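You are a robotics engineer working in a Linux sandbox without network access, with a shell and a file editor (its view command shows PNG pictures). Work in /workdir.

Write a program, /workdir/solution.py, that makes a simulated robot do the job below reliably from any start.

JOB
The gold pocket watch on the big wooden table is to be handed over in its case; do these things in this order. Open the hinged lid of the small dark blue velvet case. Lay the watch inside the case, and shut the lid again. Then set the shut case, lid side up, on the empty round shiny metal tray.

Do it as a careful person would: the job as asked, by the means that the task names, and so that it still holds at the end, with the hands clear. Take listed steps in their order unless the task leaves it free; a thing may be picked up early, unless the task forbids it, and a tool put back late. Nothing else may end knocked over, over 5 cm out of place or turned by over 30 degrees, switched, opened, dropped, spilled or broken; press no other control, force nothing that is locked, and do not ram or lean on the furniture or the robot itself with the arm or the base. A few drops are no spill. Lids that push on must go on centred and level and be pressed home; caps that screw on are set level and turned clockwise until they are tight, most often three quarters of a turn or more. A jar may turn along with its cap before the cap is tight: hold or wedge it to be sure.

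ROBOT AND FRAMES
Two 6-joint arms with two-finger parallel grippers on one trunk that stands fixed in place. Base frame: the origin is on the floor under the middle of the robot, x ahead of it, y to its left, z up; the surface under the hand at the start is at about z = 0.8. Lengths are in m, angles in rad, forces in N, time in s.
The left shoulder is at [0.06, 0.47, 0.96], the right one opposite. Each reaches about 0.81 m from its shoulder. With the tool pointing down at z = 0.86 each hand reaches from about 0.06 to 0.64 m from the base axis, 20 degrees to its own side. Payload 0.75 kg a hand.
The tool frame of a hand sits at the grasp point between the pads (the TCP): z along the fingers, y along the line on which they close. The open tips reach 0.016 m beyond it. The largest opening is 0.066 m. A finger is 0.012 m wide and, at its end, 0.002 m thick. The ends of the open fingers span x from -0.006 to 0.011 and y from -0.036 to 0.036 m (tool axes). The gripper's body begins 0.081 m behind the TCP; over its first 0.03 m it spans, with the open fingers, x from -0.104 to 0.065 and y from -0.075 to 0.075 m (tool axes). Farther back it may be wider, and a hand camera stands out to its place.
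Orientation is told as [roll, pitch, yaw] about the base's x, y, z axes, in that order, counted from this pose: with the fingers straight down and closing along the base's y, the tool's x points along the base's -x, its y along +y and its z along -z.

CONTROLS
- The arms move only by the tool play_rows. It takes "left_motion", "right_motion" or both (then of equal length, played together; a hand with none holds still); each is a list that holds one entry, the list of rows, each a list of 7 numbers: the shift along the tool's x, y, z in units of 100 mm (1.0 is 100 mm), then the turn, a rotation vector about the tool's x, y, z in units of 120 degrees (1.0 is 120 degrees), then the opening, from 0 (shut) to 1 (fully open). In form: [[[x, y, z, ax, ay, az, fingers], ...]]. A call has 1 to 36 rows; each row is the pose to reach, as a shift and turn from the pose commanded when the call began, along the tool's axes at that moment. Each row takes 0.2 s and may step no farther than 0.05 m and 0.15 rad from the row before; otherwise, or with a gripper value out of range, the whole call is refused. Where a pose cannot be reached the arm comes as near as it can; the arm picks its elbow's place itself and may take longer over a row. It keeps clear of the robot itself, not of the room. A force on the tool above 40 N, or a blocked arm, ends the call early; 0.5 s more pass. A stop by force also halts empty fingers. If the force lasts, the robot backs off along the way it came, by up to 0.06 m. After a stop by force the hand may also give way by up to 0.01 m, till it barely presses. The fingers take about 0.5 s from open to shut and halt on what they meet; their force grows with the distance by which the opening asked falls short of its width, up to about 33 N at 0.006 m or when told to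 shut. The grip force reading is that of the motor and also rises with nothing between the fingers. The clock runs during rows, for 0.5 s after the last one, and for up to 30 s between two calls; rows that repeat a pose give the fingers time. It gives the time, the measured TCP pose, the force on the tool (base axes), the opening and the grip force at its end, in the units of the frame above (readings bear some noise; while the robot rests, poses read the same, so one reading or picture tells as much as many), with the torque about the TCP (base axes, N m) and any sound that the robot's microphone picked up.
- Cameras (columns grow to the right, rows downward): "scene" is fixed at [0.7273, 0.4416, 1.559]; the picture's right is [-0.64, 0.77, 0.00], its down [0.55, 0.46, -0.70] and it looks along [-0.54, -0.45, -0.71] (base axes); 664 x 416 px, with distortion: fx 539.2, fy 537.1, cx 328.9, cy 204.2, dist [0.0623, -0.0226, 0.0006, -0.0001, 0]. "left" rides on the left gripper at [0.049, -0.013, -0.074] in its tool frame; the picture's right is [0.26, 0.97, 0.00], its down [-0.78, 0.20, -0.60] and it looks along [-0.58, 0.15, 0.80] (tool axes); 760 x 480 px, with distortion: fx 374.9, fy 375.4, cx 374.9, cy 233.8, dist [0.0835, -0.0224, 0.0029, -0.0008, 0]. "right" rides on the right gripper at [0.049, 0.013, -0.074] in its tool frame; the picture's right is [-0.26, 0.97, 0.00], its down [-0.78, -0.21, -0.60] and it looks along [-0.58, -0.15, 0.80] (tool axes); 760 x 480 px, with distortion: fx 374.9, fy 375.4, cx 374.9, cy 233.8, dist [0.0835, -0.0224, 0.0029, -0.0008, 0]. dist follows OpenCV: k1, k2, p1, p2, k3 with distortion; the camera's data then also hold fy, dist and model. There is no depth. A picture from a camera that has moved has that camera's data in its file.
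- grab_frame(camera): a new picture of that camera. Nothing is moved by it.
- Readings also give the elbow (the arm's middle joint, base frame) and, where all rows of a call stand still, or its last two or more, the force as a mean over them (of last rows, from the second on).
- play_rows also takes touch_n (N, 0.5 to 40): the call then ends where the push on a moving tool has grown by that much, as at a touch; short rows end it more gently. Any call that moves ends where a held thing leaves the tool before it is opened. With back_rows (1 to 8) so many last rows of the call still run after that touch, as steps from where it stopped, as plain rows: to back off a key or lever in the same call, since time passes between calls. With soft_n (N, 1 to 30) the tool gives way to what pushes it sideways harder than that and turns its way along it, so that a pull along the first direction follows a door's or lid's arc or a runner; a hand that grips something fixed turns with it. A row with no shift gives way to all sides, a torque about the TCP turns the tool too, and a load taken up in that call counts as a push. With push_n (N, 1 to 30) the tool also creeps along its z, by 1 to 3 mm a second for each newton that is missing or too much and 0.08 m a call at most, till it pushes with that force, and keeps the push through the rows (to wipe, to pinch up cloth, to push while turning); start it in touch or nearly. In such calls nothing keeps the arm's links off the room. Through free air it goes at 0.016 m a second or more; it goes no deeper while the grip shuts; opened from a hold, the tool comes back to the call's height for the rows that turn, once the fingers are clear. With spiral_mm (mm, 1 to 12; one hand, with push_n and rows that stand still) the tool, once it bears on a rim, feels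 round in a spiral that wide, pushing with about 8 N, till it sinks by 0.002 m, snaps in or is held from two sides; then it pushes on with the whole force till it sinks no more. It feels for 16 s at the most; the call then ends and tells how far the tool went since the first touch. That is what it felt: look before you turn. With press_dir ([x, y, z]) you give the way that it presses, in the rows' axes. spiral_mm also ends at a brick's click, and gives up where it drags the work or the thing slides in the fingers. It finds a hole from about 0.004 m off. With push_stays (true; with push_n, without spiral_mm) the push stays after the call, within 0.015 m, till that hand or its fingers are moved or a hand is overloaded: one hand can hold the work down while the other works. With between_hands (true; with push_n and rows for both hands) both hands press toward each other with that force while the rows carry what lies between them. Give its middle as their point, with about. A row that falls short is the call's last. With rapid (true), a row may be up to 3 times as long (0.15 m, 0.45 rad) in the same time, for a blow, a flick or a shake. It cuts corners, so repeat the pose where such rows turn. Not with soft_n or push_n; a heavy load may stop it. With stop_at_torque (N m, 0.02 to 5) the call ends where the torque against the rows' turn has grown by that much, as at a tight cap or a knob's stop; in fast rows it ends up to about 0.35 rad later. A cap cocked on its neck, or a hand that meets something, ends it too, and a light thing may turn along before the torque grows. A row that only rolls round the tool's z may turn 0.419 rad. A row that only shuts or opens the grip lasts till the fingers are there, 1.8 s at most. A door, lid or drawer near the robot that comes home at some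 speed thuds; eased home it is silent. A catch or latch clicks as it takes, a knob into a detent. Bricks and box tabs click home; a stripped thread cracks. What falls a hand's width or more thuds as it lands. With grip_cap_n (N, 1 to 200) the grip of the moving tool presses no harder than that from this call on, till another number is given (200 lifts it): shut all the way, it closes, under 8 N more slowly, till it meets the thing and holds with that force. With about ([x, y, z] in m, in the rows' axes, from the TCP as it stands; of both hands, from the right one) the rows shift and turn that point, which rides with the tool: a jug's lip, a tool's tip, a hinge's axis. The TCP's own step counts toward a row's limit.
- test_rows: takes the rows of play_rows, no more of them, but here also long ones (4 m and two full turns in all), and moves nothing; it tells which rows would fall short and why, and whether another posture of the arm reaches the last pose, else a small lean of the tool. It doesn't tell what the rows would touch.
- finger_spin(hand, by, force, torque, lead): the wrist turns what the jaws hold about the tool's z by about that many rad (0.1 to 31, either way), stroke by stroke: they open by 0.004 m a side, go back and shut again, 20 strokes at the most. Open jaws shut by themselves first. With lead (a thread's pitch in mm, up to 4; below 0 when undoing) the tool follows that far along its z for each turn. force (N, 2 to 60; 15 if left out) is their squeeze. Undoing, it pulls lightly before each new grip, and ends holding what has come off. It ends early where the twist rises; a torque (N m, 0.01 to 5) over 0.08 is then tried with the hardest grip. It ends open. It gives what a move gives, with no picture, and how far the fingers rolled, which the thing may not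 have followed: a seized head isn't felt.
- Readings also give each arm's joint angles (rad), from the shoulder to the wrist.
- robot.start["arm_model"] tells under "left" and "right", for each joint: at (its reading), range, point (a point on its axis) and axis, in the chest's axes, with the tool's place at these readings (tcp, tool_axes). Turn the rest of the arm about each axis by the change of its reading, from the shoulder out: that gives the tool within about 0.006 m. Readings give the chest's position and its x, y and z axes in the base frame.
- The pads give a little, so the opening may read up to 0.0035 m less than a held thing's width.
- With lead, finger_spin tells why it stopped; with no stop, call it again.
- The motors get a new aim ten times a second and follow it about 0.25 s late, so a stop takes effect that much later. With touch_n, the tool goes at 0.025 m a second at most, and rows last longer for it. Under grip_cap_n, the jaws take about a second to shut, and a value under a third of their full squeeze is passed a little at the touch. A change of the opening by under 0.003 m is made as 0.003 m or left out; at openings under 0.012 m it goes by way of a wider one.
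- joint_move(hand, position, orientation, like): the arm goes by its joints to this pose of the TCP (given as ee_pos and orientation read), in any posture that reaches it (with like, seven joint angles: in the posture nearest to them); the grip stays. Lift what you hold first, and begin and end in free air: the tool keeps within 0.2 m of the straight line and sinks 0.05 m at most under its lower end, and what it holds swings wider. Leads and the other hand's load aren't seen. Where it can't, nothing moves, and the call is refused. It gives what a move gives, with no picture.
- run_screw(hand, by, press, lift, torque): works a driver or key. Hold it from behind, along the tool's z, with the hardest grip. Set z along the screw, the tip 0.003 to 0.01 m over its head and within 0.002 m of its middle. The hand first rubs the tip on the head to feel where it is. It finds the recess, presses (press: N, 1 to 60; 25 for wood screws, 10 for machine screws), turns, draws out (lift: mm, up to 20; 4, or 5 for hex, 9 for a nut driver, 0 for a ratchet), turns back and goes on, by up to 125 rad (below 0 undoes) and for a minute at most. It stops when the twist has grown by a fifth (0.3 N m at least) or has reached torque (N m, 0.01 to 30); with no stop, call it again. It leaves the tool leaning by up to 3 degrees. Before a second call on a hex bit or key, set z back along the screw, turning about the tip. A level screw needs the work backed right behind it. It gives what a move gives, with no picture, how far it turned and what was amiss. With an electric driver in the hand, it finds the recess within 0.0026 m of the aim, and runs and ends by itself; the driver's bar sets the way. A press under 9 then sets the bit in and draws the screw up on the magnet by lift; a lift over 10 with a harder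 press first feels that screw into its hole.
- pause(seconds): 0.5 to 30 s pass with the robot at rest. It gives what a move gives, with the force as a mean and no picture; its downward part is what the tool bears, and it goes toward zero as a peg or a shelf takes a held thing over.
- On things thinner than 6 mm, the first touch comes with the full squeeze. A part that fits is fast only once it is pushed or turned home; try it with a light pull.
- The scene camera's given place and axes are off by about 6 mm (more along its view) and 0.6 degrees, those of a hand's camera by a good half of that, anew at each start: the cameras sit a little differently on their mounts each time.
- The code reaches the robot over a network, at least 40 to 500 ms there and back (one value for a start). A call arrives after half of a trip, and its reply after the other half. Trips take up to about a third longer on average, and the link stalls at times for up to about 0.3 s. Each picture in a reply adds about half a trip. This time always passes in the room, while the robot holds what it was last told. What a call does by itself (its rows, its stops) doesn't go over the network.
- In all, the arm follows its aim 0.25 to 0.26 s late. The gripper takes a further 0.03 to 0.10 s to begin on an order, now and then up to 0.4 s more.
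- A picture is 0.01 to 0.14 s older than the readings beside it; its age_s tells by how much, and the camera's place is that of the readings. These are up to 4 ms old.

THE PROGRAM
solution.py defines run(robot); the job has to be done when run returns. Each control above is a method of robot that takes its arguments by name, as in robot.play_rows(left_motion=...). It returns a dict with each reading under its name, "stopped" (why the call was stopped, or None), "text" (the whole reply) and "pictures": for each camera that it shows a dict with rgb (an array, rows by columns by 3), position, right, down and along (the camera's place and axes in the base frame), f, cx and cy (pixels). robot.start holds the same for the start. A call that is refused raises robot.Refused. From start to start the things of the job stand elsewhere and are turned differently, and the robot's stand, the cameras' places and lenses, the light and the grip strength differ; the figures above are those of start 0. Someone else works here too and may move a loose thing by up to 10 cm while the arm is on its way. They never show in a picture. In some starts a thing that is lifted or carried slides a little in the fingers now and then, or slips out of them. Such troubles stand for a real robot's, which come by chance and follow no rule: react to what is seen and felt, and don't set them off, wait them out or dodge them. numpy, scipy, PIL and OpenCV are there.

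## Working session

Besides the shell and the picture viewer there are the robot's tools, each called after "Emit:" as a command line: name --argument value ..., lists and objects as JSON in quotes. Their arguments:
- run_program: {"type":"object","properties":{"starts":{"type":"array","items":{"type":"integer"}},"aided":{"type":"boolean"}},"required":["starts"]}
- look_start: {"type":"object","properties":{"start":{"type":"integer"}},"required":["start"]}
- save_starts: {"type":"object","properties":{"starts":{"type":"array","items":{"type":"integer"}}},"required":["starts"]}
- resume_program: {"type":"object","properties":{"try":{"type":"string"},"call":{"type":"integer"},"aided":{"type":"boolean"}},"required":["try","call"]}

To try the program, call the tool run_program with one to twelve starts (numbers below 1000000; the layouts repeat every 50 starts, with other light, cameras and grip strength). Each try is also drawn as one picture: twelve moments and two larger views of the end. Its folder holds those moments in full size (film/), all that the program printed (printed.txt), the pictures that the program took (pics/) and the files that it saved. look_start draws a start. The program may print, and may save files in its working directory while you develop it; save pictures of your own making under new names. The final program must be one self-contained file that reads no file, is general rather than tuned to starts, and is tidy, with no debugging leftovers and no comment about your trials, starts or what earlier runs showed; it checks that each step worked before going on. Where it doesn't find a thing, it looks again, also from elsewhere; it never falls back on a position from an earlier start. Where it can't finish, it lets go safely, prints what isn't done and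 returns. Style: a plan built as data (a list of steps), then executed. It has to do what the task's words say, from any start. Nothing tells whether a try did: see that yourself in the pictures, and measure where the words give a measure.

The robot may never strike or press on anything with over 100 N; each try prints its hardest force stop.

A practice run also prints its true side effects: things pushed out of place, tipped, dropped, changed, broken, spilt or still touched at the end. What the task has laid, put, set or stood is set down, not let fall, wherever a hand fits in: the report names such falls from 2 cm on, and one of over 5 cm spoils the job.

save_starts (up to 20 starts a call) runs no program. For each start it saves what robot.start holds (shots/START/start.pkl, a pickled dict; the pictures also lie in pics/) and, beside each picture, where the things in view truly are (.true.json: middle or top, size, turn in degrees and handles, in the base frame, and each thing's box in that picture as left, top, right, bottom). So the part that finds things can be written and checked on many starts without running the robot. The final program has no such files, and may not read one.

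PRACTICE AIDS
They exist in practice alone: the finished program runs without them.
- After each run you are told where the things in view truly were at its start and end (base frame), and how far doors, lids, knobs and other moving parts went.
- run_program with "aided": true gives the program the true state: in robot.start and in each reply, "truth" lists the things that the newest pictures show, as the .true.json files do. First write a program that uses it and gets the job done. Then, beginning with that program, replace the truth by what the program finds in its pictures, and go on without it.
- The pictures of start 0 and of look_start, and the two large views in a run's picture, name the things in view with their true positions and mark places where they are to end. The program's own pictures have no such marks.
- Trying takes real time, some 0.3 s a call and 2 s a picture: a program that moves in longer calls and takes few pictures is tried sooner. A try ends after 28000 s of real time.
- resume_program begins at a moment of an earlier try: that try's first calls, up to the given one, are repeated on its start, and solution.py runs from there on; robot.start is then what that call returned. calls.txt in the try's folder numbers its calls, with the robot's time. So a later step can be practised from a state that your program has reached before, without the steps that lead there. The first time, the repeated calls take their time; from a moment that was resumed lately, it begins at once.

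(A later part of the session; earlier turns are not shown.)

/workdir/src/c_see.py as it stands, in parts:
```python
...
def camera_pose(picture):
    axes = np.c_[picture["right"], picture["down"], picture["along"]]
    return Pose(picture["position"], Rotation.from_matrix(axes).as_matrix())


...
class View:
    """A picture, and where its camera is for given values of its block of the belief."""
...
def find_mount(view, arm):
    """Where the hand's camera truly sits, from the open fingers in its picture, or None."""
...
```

View /workdir/v/b.png

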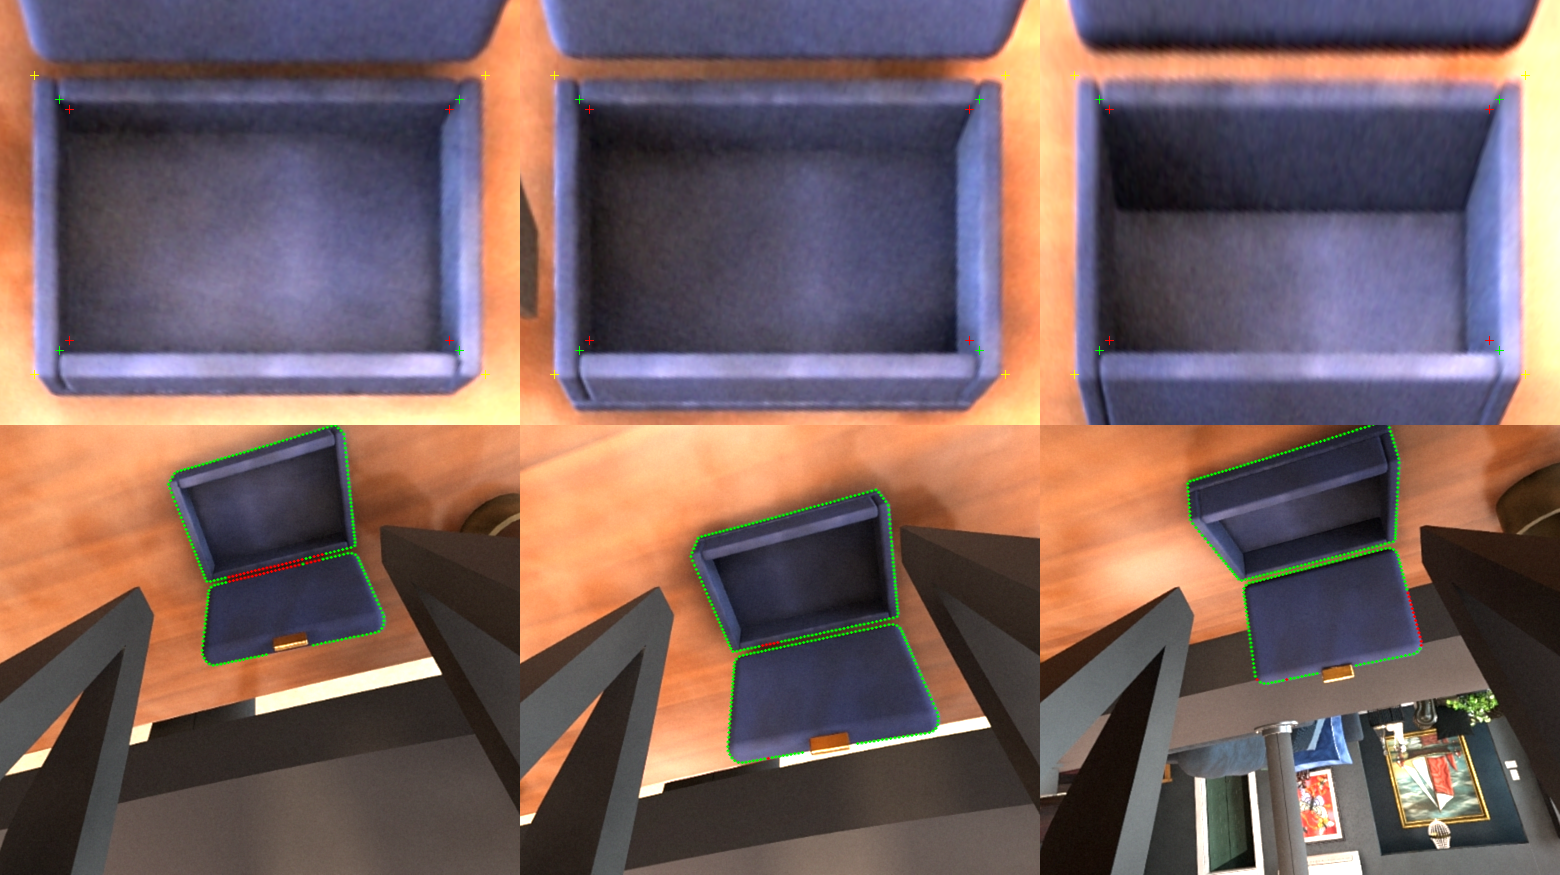

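```bash
cd /workdir
python3 - <<'E'
import json,glob,collections
c=collections.defaultdict(set)
for f in glob.glob('/workdir/shots/*/pics/*.true.json'):
    for t in json.load(open(f))['things']:
        if 'size' in t: c[t['name']].add(tuple(t['size']))
for k,v in c.items(): print(k,len(v),sorted(v)[:3])
import pickle
print([tuple(round(x,2) for x in pickle.load(open(f'/workdir/shots/{s}/start.pkl','rb'))['pictures']['scene']['position']) for s in range(40)])
E
mkdir -p old && cp -r src old/src_ctx1
cat > src/a_base.py <<'E'
"""Put the pocket watch into its case, shut the case and set it on the tray.

A stance is where the fingertips are and how the hand stands over them: x, y, z, the heading
of the hand's camera side, and how far the hand leans that way. A place is x, y, z and yaw.
"""
from collections import namedtuple

import cv2
import numpy as np
from scipy.spatial.transform import Rotation

TABLE = 0.8
UP = np.array([0.0, 0.0, 1.0])
POINTING_DOWN = np.diag([-1.0, 1.0, -1.0])
JOINTS = [0, 1, 3, 4, 5, 6]             # the readings list seven joints; the third is fixed
FULL_OPENING = 0.066
TIP = np.array([0.0025, 0.0, 0.0157])   # middle of the fingertips, in the tool frame

# The case's frame: origin under its middle, x from the hinge to the tab, y along the hinge.
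CASE_HALF = np.array([0.030, 0.045])
CASE_WALL = 0.005
CASE_FLOOR = 0.006
BASE_HEIGHT = 0.022
LID_TOP = 0.0353
HINGE = np.array([-0.030, 0.0, BASE_HEIGHT])
TAB = np.array([0.034, 0.0, 0.024])
TAB_HALF = np.array([0.004, 0.008, 0.0015])
LID_OPEN = np.radians(97)

# The watch's frame: origin under its middle, x toward the bow. It is widest at half height.
WATCH_RADIUS = 0.024
WATCH_HEIGHT = 0.012
DIAL_RADIUS = 0.021
BOW = np.array([0.031, 0.0, 0.006])
BOW_RADIUS = 0.0075

TRAY_RADIUS = 0.095
TRAY_RIM = 0.015
TRAY_FLOOR = 0.007


class Setback(Exception):
    """Something did not work out; it may be tried again."""


# ---------------------------------------------------------------- geometry

def turn(vector):
    return cv2.Rodrigues(np.asarray(vector, float))[0]


def turn_of(matrix):
    return Rotation.from_matrix(matrix).as_rotvec()


def wrap(angle):
    return (angle + np.pi) % (2 * np.pi) - np.pi


def norm(vector, axis=None):
    return np.linalg.norm(vector, axis=axis)


def vectors(*components):
    return np.stack(np.broadcast_arrays(*components), axis=-1)


def dot(first, second):
    return (first * second).sum(axis=-1)


def circle(radius, height, count=24):
    angles = np.linspace(0, 2 * np.pi, count, endpoint=False)
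    return vectors(radius * np.cos(angles), radius * np.sin(angles), height)


class Pose:
    def __init__(self, position, axes):
        self.p = np.asarray(position, float)
        self.R = np.asarray(axes, float)

    def __matmul__(self, other):
        return Pose(self.p + self.R @ other.p, self.R @ other.R)

    def inverse(self):
        return Pose(-self.R.T @ self.p, self.R.T)

    def apply(self, points):
        return np.asarray(points, float) @ self.R.T + self.p

    def local(self, points):
        return (np.asarray(points, float) - self.p) @ self.R

    def raised(self, height):
        return Pose(self.p + height * UP, self.R)

    def backed(self, distance):
        return Pose(self.p - distance * self.R[:, 2], self.R)

    def nudged(self, twist):
        return Pose(self.p + twist[:3], turn(twist[3:]) @ self.R)

    def twist_to(self, other):
        return np.r_[other.p - self.p, turn_of(other.R @ self.R.T)]

    @property
    def tilt(self):
        return np.arccos(np.clip(self.R[2, 2], -1, 1))


def line(start, end, spacing=0.02):
    twist = start.twist_to(end)
    count = int(max(norm(twist[:3]) / spacing, norm(twist[3:]) / 0.15)) + 1
    return [start.nudged(twist * k / count) for k in range(1, count + 1)]


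def thing_pose(values):
    """A thing's pose from its position, two tilts and yaw."""
    return Pose(values[:3], turn([values[3], values[4], 0.0]) @ turn(values[5] * UP))


def pose_values(pose):
    lean = np.cross(UP, pose.R[:, 2])
    lean *= pose.tilt / max(norm(lean), 1e-9)
    level = turn(-lean) @ pose.R
    return np.r_[pose.p, lean[:2], np.arctan2(level[1, 0], level[0, 0])]


def place_pose(place):
    return Pose(place[:3], turn(place[3] * UP))


def lid_frame(angle):
    """Takes points of the shut lid to where they are at that angle, in the case's frame."""
    axes = turn([0.0, -angle, 0.0])
    return Pose(HINGE - axes @ HINGE, axes)


def stance_axes(stances):
    """The tool's axes, as columns, for an array of stances."""
    cos, sin = np.cos(stances[..., 3]), np.sin(stances[..., 3])
    upright, lean = np.cos(stances[..., 4]), np.sin(stances[..., 4])
    return vectors(vectors(cos * upright, sin * upright, -lean), vectors(sin, -cos, 0.0),
                   vectors(-cos * lean, -sin * lean, -upright))


def stance_pose(stance):
    axes = stance_axes(np.asarray(stance, float))
    return Pose(stance[:3] - axes @ TIP, axes)


def stance_of(pose):
    heading = np.arctan2(pose.R[0, 1], -pose.R[1, 1])
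    lean = -pose.R[:2, 2] @ [np.cos(heading), np.sin(heading)]
    return np.r_[pose.apply(TIP), heading, np.arctan2(lean, -pose.R[2, 2])]


def placed(places, stances):
    """Stances in a thing's frame as they are with the thing at these places."""
    x, y, z, yaw = np.moveaxis(np.asarray(places), -1, 0)
    ahead, aside, height, heading, lean = np.moveaxis(np.asarray(stances), -1, 0)
    return vectors(x + np.cos(yaw) * ahead - np.sin(yaw) * aside,
                   y + np.sin(yaw) * ahead + np.cos(yaw) * aside, z + height, yaw + heading, lean)


def backed(stances, distance):
    result = np.array(stances, float)
    result[..., :3] -= distance * stance_axes(result)[..., 2]
    return result


def raised(stances, height):
    return stances + height * np.eye(5)[2]


# ---------------------------------------------------------------- what is believed

class Belief:
    """One Gaussian over the arms' errors, the scene camera's error and the things' poses."""

    ARM_SPREAD = [0.008] * 3 + [0.045] * 3 + [0.004, 0.004, 0.002] + [0.0015] * 3
    SLACK = np.array([0.0012] * 3 + [0.005] * 3)
    BLOCKS = {
        "left": ARM_SPREAD + list(SLACK),       # joint offsets, base shift, tool shift, slack
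        "right": ARM_SPREAD + list(SLACK),
        "scene": [0.005] * 3 + [0.008] * 3,
        "case": [1.0] * 7,                      # position, two tilts, yaw, lid angle
        "watch": [1.0] * 6,
        "tray": [1.0] * 6,
    }

    def __init__(self):
        ends = np.cumsum([len(block) for block in self.BLOCKS.values()])
        self.index = {name: np.arange(end - len(block), end)
                      for (name, block), end in zip(self.BLOCKS.items(), ends)}
        self.cov = np.diag(np.concatenate(list(self.BLOCKS.values())) ** 2)
        self.mean = np.zeros(len(self.cov))

    def __getitem__(self, name):
        return self.mean[self.index[name]]

    def copy(self):
        other = Belief()
        other.adopt(self)
        return other

    def adopt(self, other):
        self.mean, self.cov = other.mean.copy(), other.cov.copy()

    def pose(self, name):
        return thing_pose(self[name])

    def place(self, name):
        return self[name][[0, 1, 2, 5]]

    @property
    def lid(self):
        return self["case"][6]

    def assume(self, name, values, spread):
        """Sets the leading values of a block anew."""
        index = self.index[name][:len(values)]
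        self.mean[index] = values
        self.cov[index, :] = self.cov[:, index] = 0
        self.cov[index, index] = np.square(spread[:len(values)])

    def loosen(self, name, spread):
        index = self.index[name]
        self.cov[index, index] += np.square(spread[:len(index)])

    def arm_moved(self, side, amount):
        """What the joint offsets don't explain is forgotten as the posture changes."""
        index = self.index[side][12:]
        kept = np.exp(-amount)
        self.mean[index] *= kept
        self.cov[index, :] *= kept
        self.cov[:, index] *= kept
        self.cov[index, index] += (1 - kept ** 2) * self.SLACK ** 2


E
cat > src/b_arm.py <<'E'
# ---------------------------------------------------------------- the arms

class Arm:
    """Kinematics and motion of one arm, in the true frame as far as the belief knows it.

    Each joint stands still within a band of commands round its angle. The band is tracked,
    and commands are given at that edge of it toward which the joint is to move.
    """

    LONGEST_REACH = 0.595

    def __init__(self, robot, side, belief):
        self.robot, self.side, self.belief = robot, side, belief
        start = robot.start
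        model = start["arm_model"][side]
        chest = Pose(start["chest position"], np.array(start["chest axes"]).T)
        self.zero = np.array(model["at"])[JOINTS]
        self.limits = np.array(model["range"])[JOINTS]
        self.points = chest.apply(np.array(model["point"])[JOINTS])
        self.axes = np.array(model["axis"])[JOINTS] @ chest.R.T
        self.axes /= norm(self.axes, axis=1)[:, None]
        tool_axes = Rotation.from_matrix(np.array(model["tool_axes"]).T).as_matrix()
        self.tool_zero = chest @ Pose(model["tcp"], tool_axes)

        self.shoulder, elbow, wrist = self.points[[1, 2, 4]]
        self.upper_arm, self.forearm = norm(elbow - self.shoulder), norm(wrist - elbow)
        self.hand = norm(self.tool_zero.p - wrist)
        outward = np.cross(self.axes[1], UP)
        self.crook = np.arctan2((elbow - self.shoulder) @ outward, (elbow - self.shoulder) @ UP) - self.zero[1]

        self.band_error = np.zeros((2, 6))
        self.opening = FULL_OPENING
        self.q = self.zero
        self.take_readings(start)
        self.command = self.q + self.band(self.q).mean(axis=0)
        self.given_mount = self.read_pose.inverse() @ camera_pose(start["pictures"][side])
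        self.mount = None

    # -- kinematics

    def chain(self, q):
        """The tool's pose by the readings' model, its Jacobian, and the joints' places."""
        axes, points = np.empty((6, 3)), np.empty((6, 3))
        rotation, shift = np.eye(3), np.zeros(3)
        for k in range(6):
            axes[k], points[k] = rotation @ self.axes[k], rotation @ self.points[k] + shift
            rotation = rotation @ turn(self.axes[k] * (q[k] - self.zero[k]))
            shift = points[k] - rotation @ self.points[k]
        tool = Pose(shift, rotation) @ self.tool_zero
        return tool, np.vstack([np.cross(axes, tool.p - points).T, axes.T]), points

    @staticmethod
    def error_map(tool, jacobian):
        """How the arm's block of the belief shifts and turns the tool."""
        blank = np.zeros((3, 3))
        return np.hstack([jacobian, np.r_[np.eye(3), blank], np.r_[tool.R, blank], np.eye(6)])

    def pose_at(self, q):
        tool, jacobian, _ = self.chain(q)
        return tool.nudged(self.error_map(tool, jacobian) @ self.belief[self.side])

    @property
    def pose(self):
        return self.pose_at(self.q)

    @property
    def stance(self):
        return stance_of(self.pose)

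    def solve(self, goal, seed, true=True):
        """Joint angles near the seed that reach the goal, or None."""
        q = np.array(seed, float)
        for _ in range(30):
            tool, jacobian, _ = self.chain(q)
            if true:
                tool = tool.nudged(self.error_map(tool, jacobian) @ self.belief[self.side])
            miss = tool.twist_to(goal)
            if np.abs(miss).max() < 3e-5:
                return q
            step = np.linalg.solve(jacobian.T @ jacobian + 1e-5 * np.eye(6), jacobian.T @ miss)
            q += step * min(1.0, 0.5 / np.abs(step).max())
        return None

    def wrists(self, stances):
        """Where the wrist is for these stances, seen from the shoulder."""
        to_wrist = stance_axes(stances) @ (-TIP - [0.0, 0.0, self.hand])
        return stances[..., :3] + to_wrist - self.shoulder - self.belief[self.side][6:9]

    def postures(self, stances):
        """Joint angles for an array of stances, with the elbow up and the forearm unflipped."""
        axes, wrists = stance_axes(stances), self.wrists(stances)
        closing, pointing = axes[..., 1], axes[..., 2]
        bearing = np.arctan2(wrists[..., 1], wrists[..., 0])
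        cosine = (dot(wrists, wrists) - self.upper_arm ** 2 - self.forearm ** 2) / (2 * self.upper_arm * self.forearm)
        bend = np.arccos(np.clip(cosine, -1, 1))
        upper = (np.arctan2(norm(wrists[..., :2], axis=-1), wrists[..., 2])
                 - np.arctan2(self.forearm * np.sin(bend), self.upper_arm + self.forearm * np.cos(bend)))
        aside = vectors(-np.sin(bearing), np.cos(bearing), 0.0)
        along = vectors(np.cos(bearing) * np.sin(upper + bend), np.sin(bearing) * np.sin(upper + bend),
                        np.cos(upper + bend))
        under = np.cross(aside, along)
        roll = np.arctan2(dot(pointing, aside), dot(pointing, under))
        pitch_axis = np.cos(roll)[..., None] * aside - np.sin(roll)[..., None] * under
        spin = np.arctan2(dot(closing, np.cross(pointing, pitch_axis)), dot(closing, pitch_axis))
        mirror = np.sign(self.axes[0, 2])
        angles = vectors(mirror * bearing, upper - self.crook, bend + self.crook, mirror * roll,
                         np.arccos(np.clip(dot(pointing, along), -1, 1)), mirror * spin)
        return angles - self.belief[self.side][:6]

    def strain(self, stances):
        """A cost that grows toward the limits of the arm, and is infinite beyond them."""
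        q = self.postures(stances)
        room = vectors((self.LONGEST_REACH - norm(self.wrists(stances), axis=-1)) / 0.04,
                       (self.limits[1, 1] - 0.04 - q[..., 1]) / 0.1,
                       (self.limits[2, 1] - 0.3 - q[..., 2]) / 0.3,
                       (1.6 - np.abs(q[..., 3])) / 0.6,
                       (q[..., 4] - 0.35) / 0.4,
                       (self.limits[4, 1] - 0.1 - q[..., 4]) / 0.2,
                       (self.limits[5, 1] - 0.15 - np.abs(q[..., 5])) / 0.4)
        return np.where(room.min(axis=-1) < 0, np.inf, (np.maximum(1 - room, 0) ** 2).sum(axis=-1))

    def within_reach(self, stance):
        """The stance, drawn toward the shoulder as far as the arm needs it."""
        wrist = self.wrists(stance)
        span = np.sqrt((self.LONGEST_REACH - 0.002) ** 2 - wrist[2] ** 2)
        return stance - np.r_[wrist[:2] * max(0.0, 1 - span / norm(wrist[:2])), 0, 0, 0]

    def track(self, poses):
        """The joint angles along a run of poses."""
        postures, q = [], self.q
        for pose in poses:
            q = self.solve(pose, q)
            if q is None or q[2] < self.crook + 0.1 or np.any(np.abs(q - self.limits.T).min(axis=0) < 0.02) \
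                    or np.any((q < self.limits[:, 0]) | (q > self.limits[:, 1])):
                raise Setback(f"the {self.side} arm cannot reach along its path")
            postures.append(q)
        return postures

    # -- the joints' dead band

    def band(self, q):
        """How far the command leads each joint when it moves down (first row) or up (second)."""
        reach = norm((self.chain(q)[2][4] - self.shoulder)[:2])
        half = np.array([0.003, 0.030 * reach + 0.0055, 0.007, 0.0028, 0.0037, 0.002])
        middle = np.array([0.0, 0.003 - 0.057 * reach, -0.0062, 0.0, 0.0, 0.0])
        return np.array([middle - half, middle + half]) + self.band_error

    def learn_band(self, before, direction):
        """A joint that has moved rests at an edge of its band; one that has not, short of it."""
        surprise = self.command - self.q - self.band(self.q)[(direction > 0).astype(int), range(6)]
        travel = (self.q - before) * direction
        for k in np.flatnonzero(direction):
            edge = int(direction[k] > 0)
            if travel[k] > 0.0006:
                change = 0.7 * surprise[k] if travel[k] > 0.03 else surprise[k]
                self.band_error[edge, k] += change
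                self.band_error[1 - edge, k] += 0.4 * change
            else:
                self.band_error[edge, k] += direction[k] * min(abs(surprise[k]), 0.002)
        most = np.array([0.004, 0.012, 0.007, 0.004, 0.005, 0.004])
        self.band_error = np.clip(self.band_error, -most, most)

    # -- moving

    def take_readings(self, reply):
        side = self.side
        axes = Rotation.from_euler("xyz", reply[side + "_orientation"]).as_matrix() @ POINTING_DOWN
        self.read_pose = Pose(reply[side + "_ee_pos"], axes)
        self.width = reply[side + "_grip_width"]
        rough = np.array(reply[side + "_joint angles"])[JOINTS]
        exact = self.solve(self.read_pose, rough, true=False)
        q = rough if exact is None or np.abs(exact - rough).max() > 0.01 else exact
        self.belief.arm_moved(side, norm(q - self.q) / 0.7)
        self.q = q

    def swing(self, command):
        """A move by the joints, after which the commanded pose is known exactly."""
        tool = self.chain(command)[0]
        angles = Rotation.from_matrix(tool.R @ POINTING_DOWN).as_euler("xyz")
        self.take_readings(self.robot.joint_move(
            hand=self.side, position=tool.p.tolist(), orientation=angles.tolist(),
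            like=np.insert(command, 2, 0.0).tolist()))
        self.command = command

    def timed(self, postures, speed):
        """One posture a row along a path, easing in and out."""
        path = np.array([self.q] + list(postures))
        tools = [self.chain(q)[0] for q in path]
        twists = np.array([a.twist_to(b) for a, b in zip(tools, tools[1:])])
        rows = np.max([norm(twists[:, :3], axis=1) / (0.2 * speed),
                       norm(twists[:, 3:], axis=1) / min(0.125, 1.6 * speed),
                       np.abs(np.diff(path, axis=0)).max(axis=1) / 0.16], axis=0)
        along = np.r_[0.0, np.cumsum(rows + 1e-9)]
        count = int(along[-1]) + 3
        pace = np.minimum(np.minimum(np.arange(1, count + 1) / 2, np.arange(count, 0, -1) / 3), 1.0)
        marks = np.cumsum(pace) / pace.sum() * along[-1]
        return np.array([np.interp(marks, along, joint) for joint in path.T]).T

    def commands_for(self, postures):
        """The commands that lead through the postures, and the way that each joint last went.

        The first command only takes up the bands.
        """
        direction, last, commands = np.zeros(6), self.q.copy(), []
        resting = self.command - self.q - self.band(self.q).mean(axis=0)
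        for q in postures:
            moving = np.abs(q - last) > 0.0006
            direction = np.where(moving, np.sign(q - last), direction)
            last = np.where(moving, q, last)
            for posture in [q] if commands else [self.q, q]:
                low, high = self.band(posture)
                commands.append(posture + np.select([direction > 0, direction < 0], [high, low],
                                                    (low + high) / 2 + resting))
        return commands, direction

    def play(self, commands, **options):
        """Sends commands as rows, in as many calls as it takes."""
        commands = list(commands)
        while commands:
            origin = last = self.chain(self.command)[0]
            rows = []
            while commands and len(rows) < 36:
                tool = self.chain(commands[0])[0]
                twist, step = last.twist_to(tool), origin.inverse() @ tool
                if norm(twist[:3]) > 0.049 or norm(twist[3:]) > 0.147:
                    commands.insert(0, (self.command + commands[0]) / 2)
                    continue
                if norm(turn_of(step.R)) > 2.9:
                    break
                rows.append([*(step.p / 0.1), *(turn_of(step.R) / np.radians(120)), self.opening / FULL_OPENING])
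                self.command, last = commands.pop(0), tool
            reply = self.robot.play_rows(**{self.side + "_motion": [np.array(rows).tolist()]}, **options)
            self.take_readings(reply)
            if reply["stopped"]:
                self.command = self.q + self.band(self.q).mean(axis=0)
                self.swing(self.command)
                raise Setback(f"the {self.side} arm was stopped: {reply['stopped']}")

    def run(self, postures, speed, free=True):
        """Moves through postures; only a move that touches nothing tells about the bands."""
        before = self.q
        commands, direction = self.commands_for(self.timed(postures, speed))
        self.play(commands + commands[-1:])
        if free and np.abs(self.q - postures[-1]).max() < 0.02:
            self.learn_band(before, direction)

    def follow(self, poses, speed, free=True):
        self.run(self.track(poses), speed, free)

    def slide(self, goal, speed=0.1, free=True):
        """A straight move."""
        self.follow(line(self.pose, goal), speed, free)

    def grip(self, opening, force=200):
        """Sets the fingers while the arm holds still."""
        self.opening = opening
        self.play([self.command] * 3, grip_cap_n=force)


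E
cat > t1.py <<'E'
import pickle,numpy as np,cv2,json,sys,time
exec(open('src/a_base.py').read()+open('src/b_arm.py').read()+open('src/c_see.py').read()+open('src/z_dev.py').read())
np.set_printoptions(precision=4)
class R: start=pickle.load(open('shots/3/start.pkl','rb'))
B=Belief()
for side in('left','right'):
    a=Arm(R,side,B);rng=np.random.default_rng(0)
    S=rng.uniform([.25,-.4,.8,-3,-.4],[.55,.4,.9,3,.7],(2000,5));t=time.time();c=a.strain(S);q=a.postures(S);print(time.time()-t)
    e=np.array([a.pose_at(qq).twist_to(stance_pose(s)) for qq,s in zip(q[c<9],S[c<9])]);print(side,a.crook,a.hand,len(e),np.abs(e).max(0))
    print(stance_of(stance_pose(S[0])),S[0])
ok=0
for s in range(40):
    R.start=pickle.load(open(f'shots/{s}/start.pkl','rb'))
    for side in('left','right'):
        a=Arm(R,side,B);m=find_mount(View(R.start['pictures'][side],a),a);ok+=m is not None
print(ok)
E
python3 t1.py
```

```text
pocket watch 1 [(0.048, 0.048, 0.012)]
jewel case inside 1 [(0.076, 0.046)]
velvet jewel case 1 [(0.09, 0.06, 0.022)]
tarnished salver 1 [(0.19, 0.185, 0.015)]
napkin ring 1 [(0.044, 0.044, 0.025)]
walnut 1 [(0.036, 0.031, 0.029)]
juice glass 1 [(0.072, 0.07, 0.085)]
nut dish 1 [(0.156, 0.152, 0.02)]
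leather coaster 1 [(0.088, 0.088, 0.006)]
candle lighter 1 [(0.22, 0.03, 0.02)]
candle snuffer 1 [(0.228, 0.035, 0.04)]
orange half 1 [(0.068, 0.068, 0.034)]
side plate 1 [(0.2, 0.197, 0.02)]
[(np.float64(0.73), np.float64(0.44), np.float64(1.56)), (np.float64(0.71), np.float64(-0.3), np.float64(1.65)), (np.float64(0.83), np.float64(0.24), np.float64(1.55)), (np.float64(0.81), np.float64(-0.32), np.float64(1.44)), (np.float64(0.87), np.float64(0.12), np.float64(1.59)), (np.float64(0.86), np.float64(0.32), np.float64(1.52)), (np.float64(-0.06), np.float64(-0.42), np.float64(1.54)), (np.float64(0.7), np.float64(-0.37), np.float64(1.55)), (np.float64(0.82), np.float64(-0.2), np.float64(1.56)), (np.float64(-0.25), np.float64(-0.34), np.float64(1.37)), (np.float64(0.78), np.float64(-0.17), np.float64(1.49)), (np.float64(-0.12), np.float64(-0.35), np.float64(1.51)), (np.float64(0.73), np.float64(0.37), np.float64(1.58)), (np.float64(0.98), np.float64(0.27), np.float64(1.85)), (np.float64(0.91), np.float64(-0.32), np.float64(1.42)), (np.float64(0.88), np.float64(0.21), np.float64(1.58)), (np.float64(0.74), np.float64(0.37), np.float64(1.49)), (np.float64(0.87), np.float64(-0.34), np.float64(1.44)), (np.float64(0.89), np.float64(0.14), np.float64(1.54)), (np.float64(0.86), np.float64(0.34), np.float64(1.4)), (np.float64(0.78), np.float64(0.11), np.float64(1.49)), (np.float64(0.84), np.float64(-0.18), np.float64(1.58)), (np.float64(0.72), np.float64(-0.31), np.float64(1.48)), (np.float64(-0.26), np.float64(-0.4), np.float64(1.4)), (np.float64(0.86), np.float64(0.22), np.float64(1.38)), (np.float64(0.96), np.float64(0.32), np.float64(1.45)), (np.float64(0.58), np.float64(0.54), np.float64(1.54)), (np.float64(0.75), np.float64(0.91), np.float64(1.76)), (np.float64(0.85), np.float64(0.17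), np.float64(1.49)), (np.float64(0.84), np.float64(-0.41), np.float64(1.41)), (np.float64(0.88), np.float64(0.19), np.float64(1.5)), (np.float64(0.76), np.float64(-0.55), np.float64(1.41)), (np.float64(-0.22), np.float64(-0.41), np.float64(1.54)), (np.float64(1.08), np.float64(0.51), np.float64(1.66)), (np.float64(0.75), np.float64(-0.32), np.float64(1.58)), (np.float64(0.81), np.float64(0.07), np.float64(1.54)), (np.float64(0.79), np.float64(0.07), np.float64(1.61)), (np.float64(0.91), np.float64(0.25), np.float64(1.38)), (np.float64(0.88), np.float64(0.32), np.float64(1.36)), (np.float64(0.98), np.float64(-0.19), np.float64(1.38))]
0.0029189586639404297
left 0.1960085687516433 0.19972385936969272 896 [0.0003 0.0003 0.0001 0.0011 0.0011 0.0012]
[ 0.4411 -0.1842  0.8041 -2.9008  0.4946] [ 0.4411 -0.1842  0.8041 -2.9008  0.4946]
0.002564668655395508
right 0.1960239276362224 0.199806531425821 890 [0.0002 0.0002 0.0001 0.001  0.0011 0.0006]
[ 0.4411 -0.1842  0.8041 -2.9008  0.4946] [ 0.4411 -0.1842  0.8041 -2.9008  0.4946]
67
```

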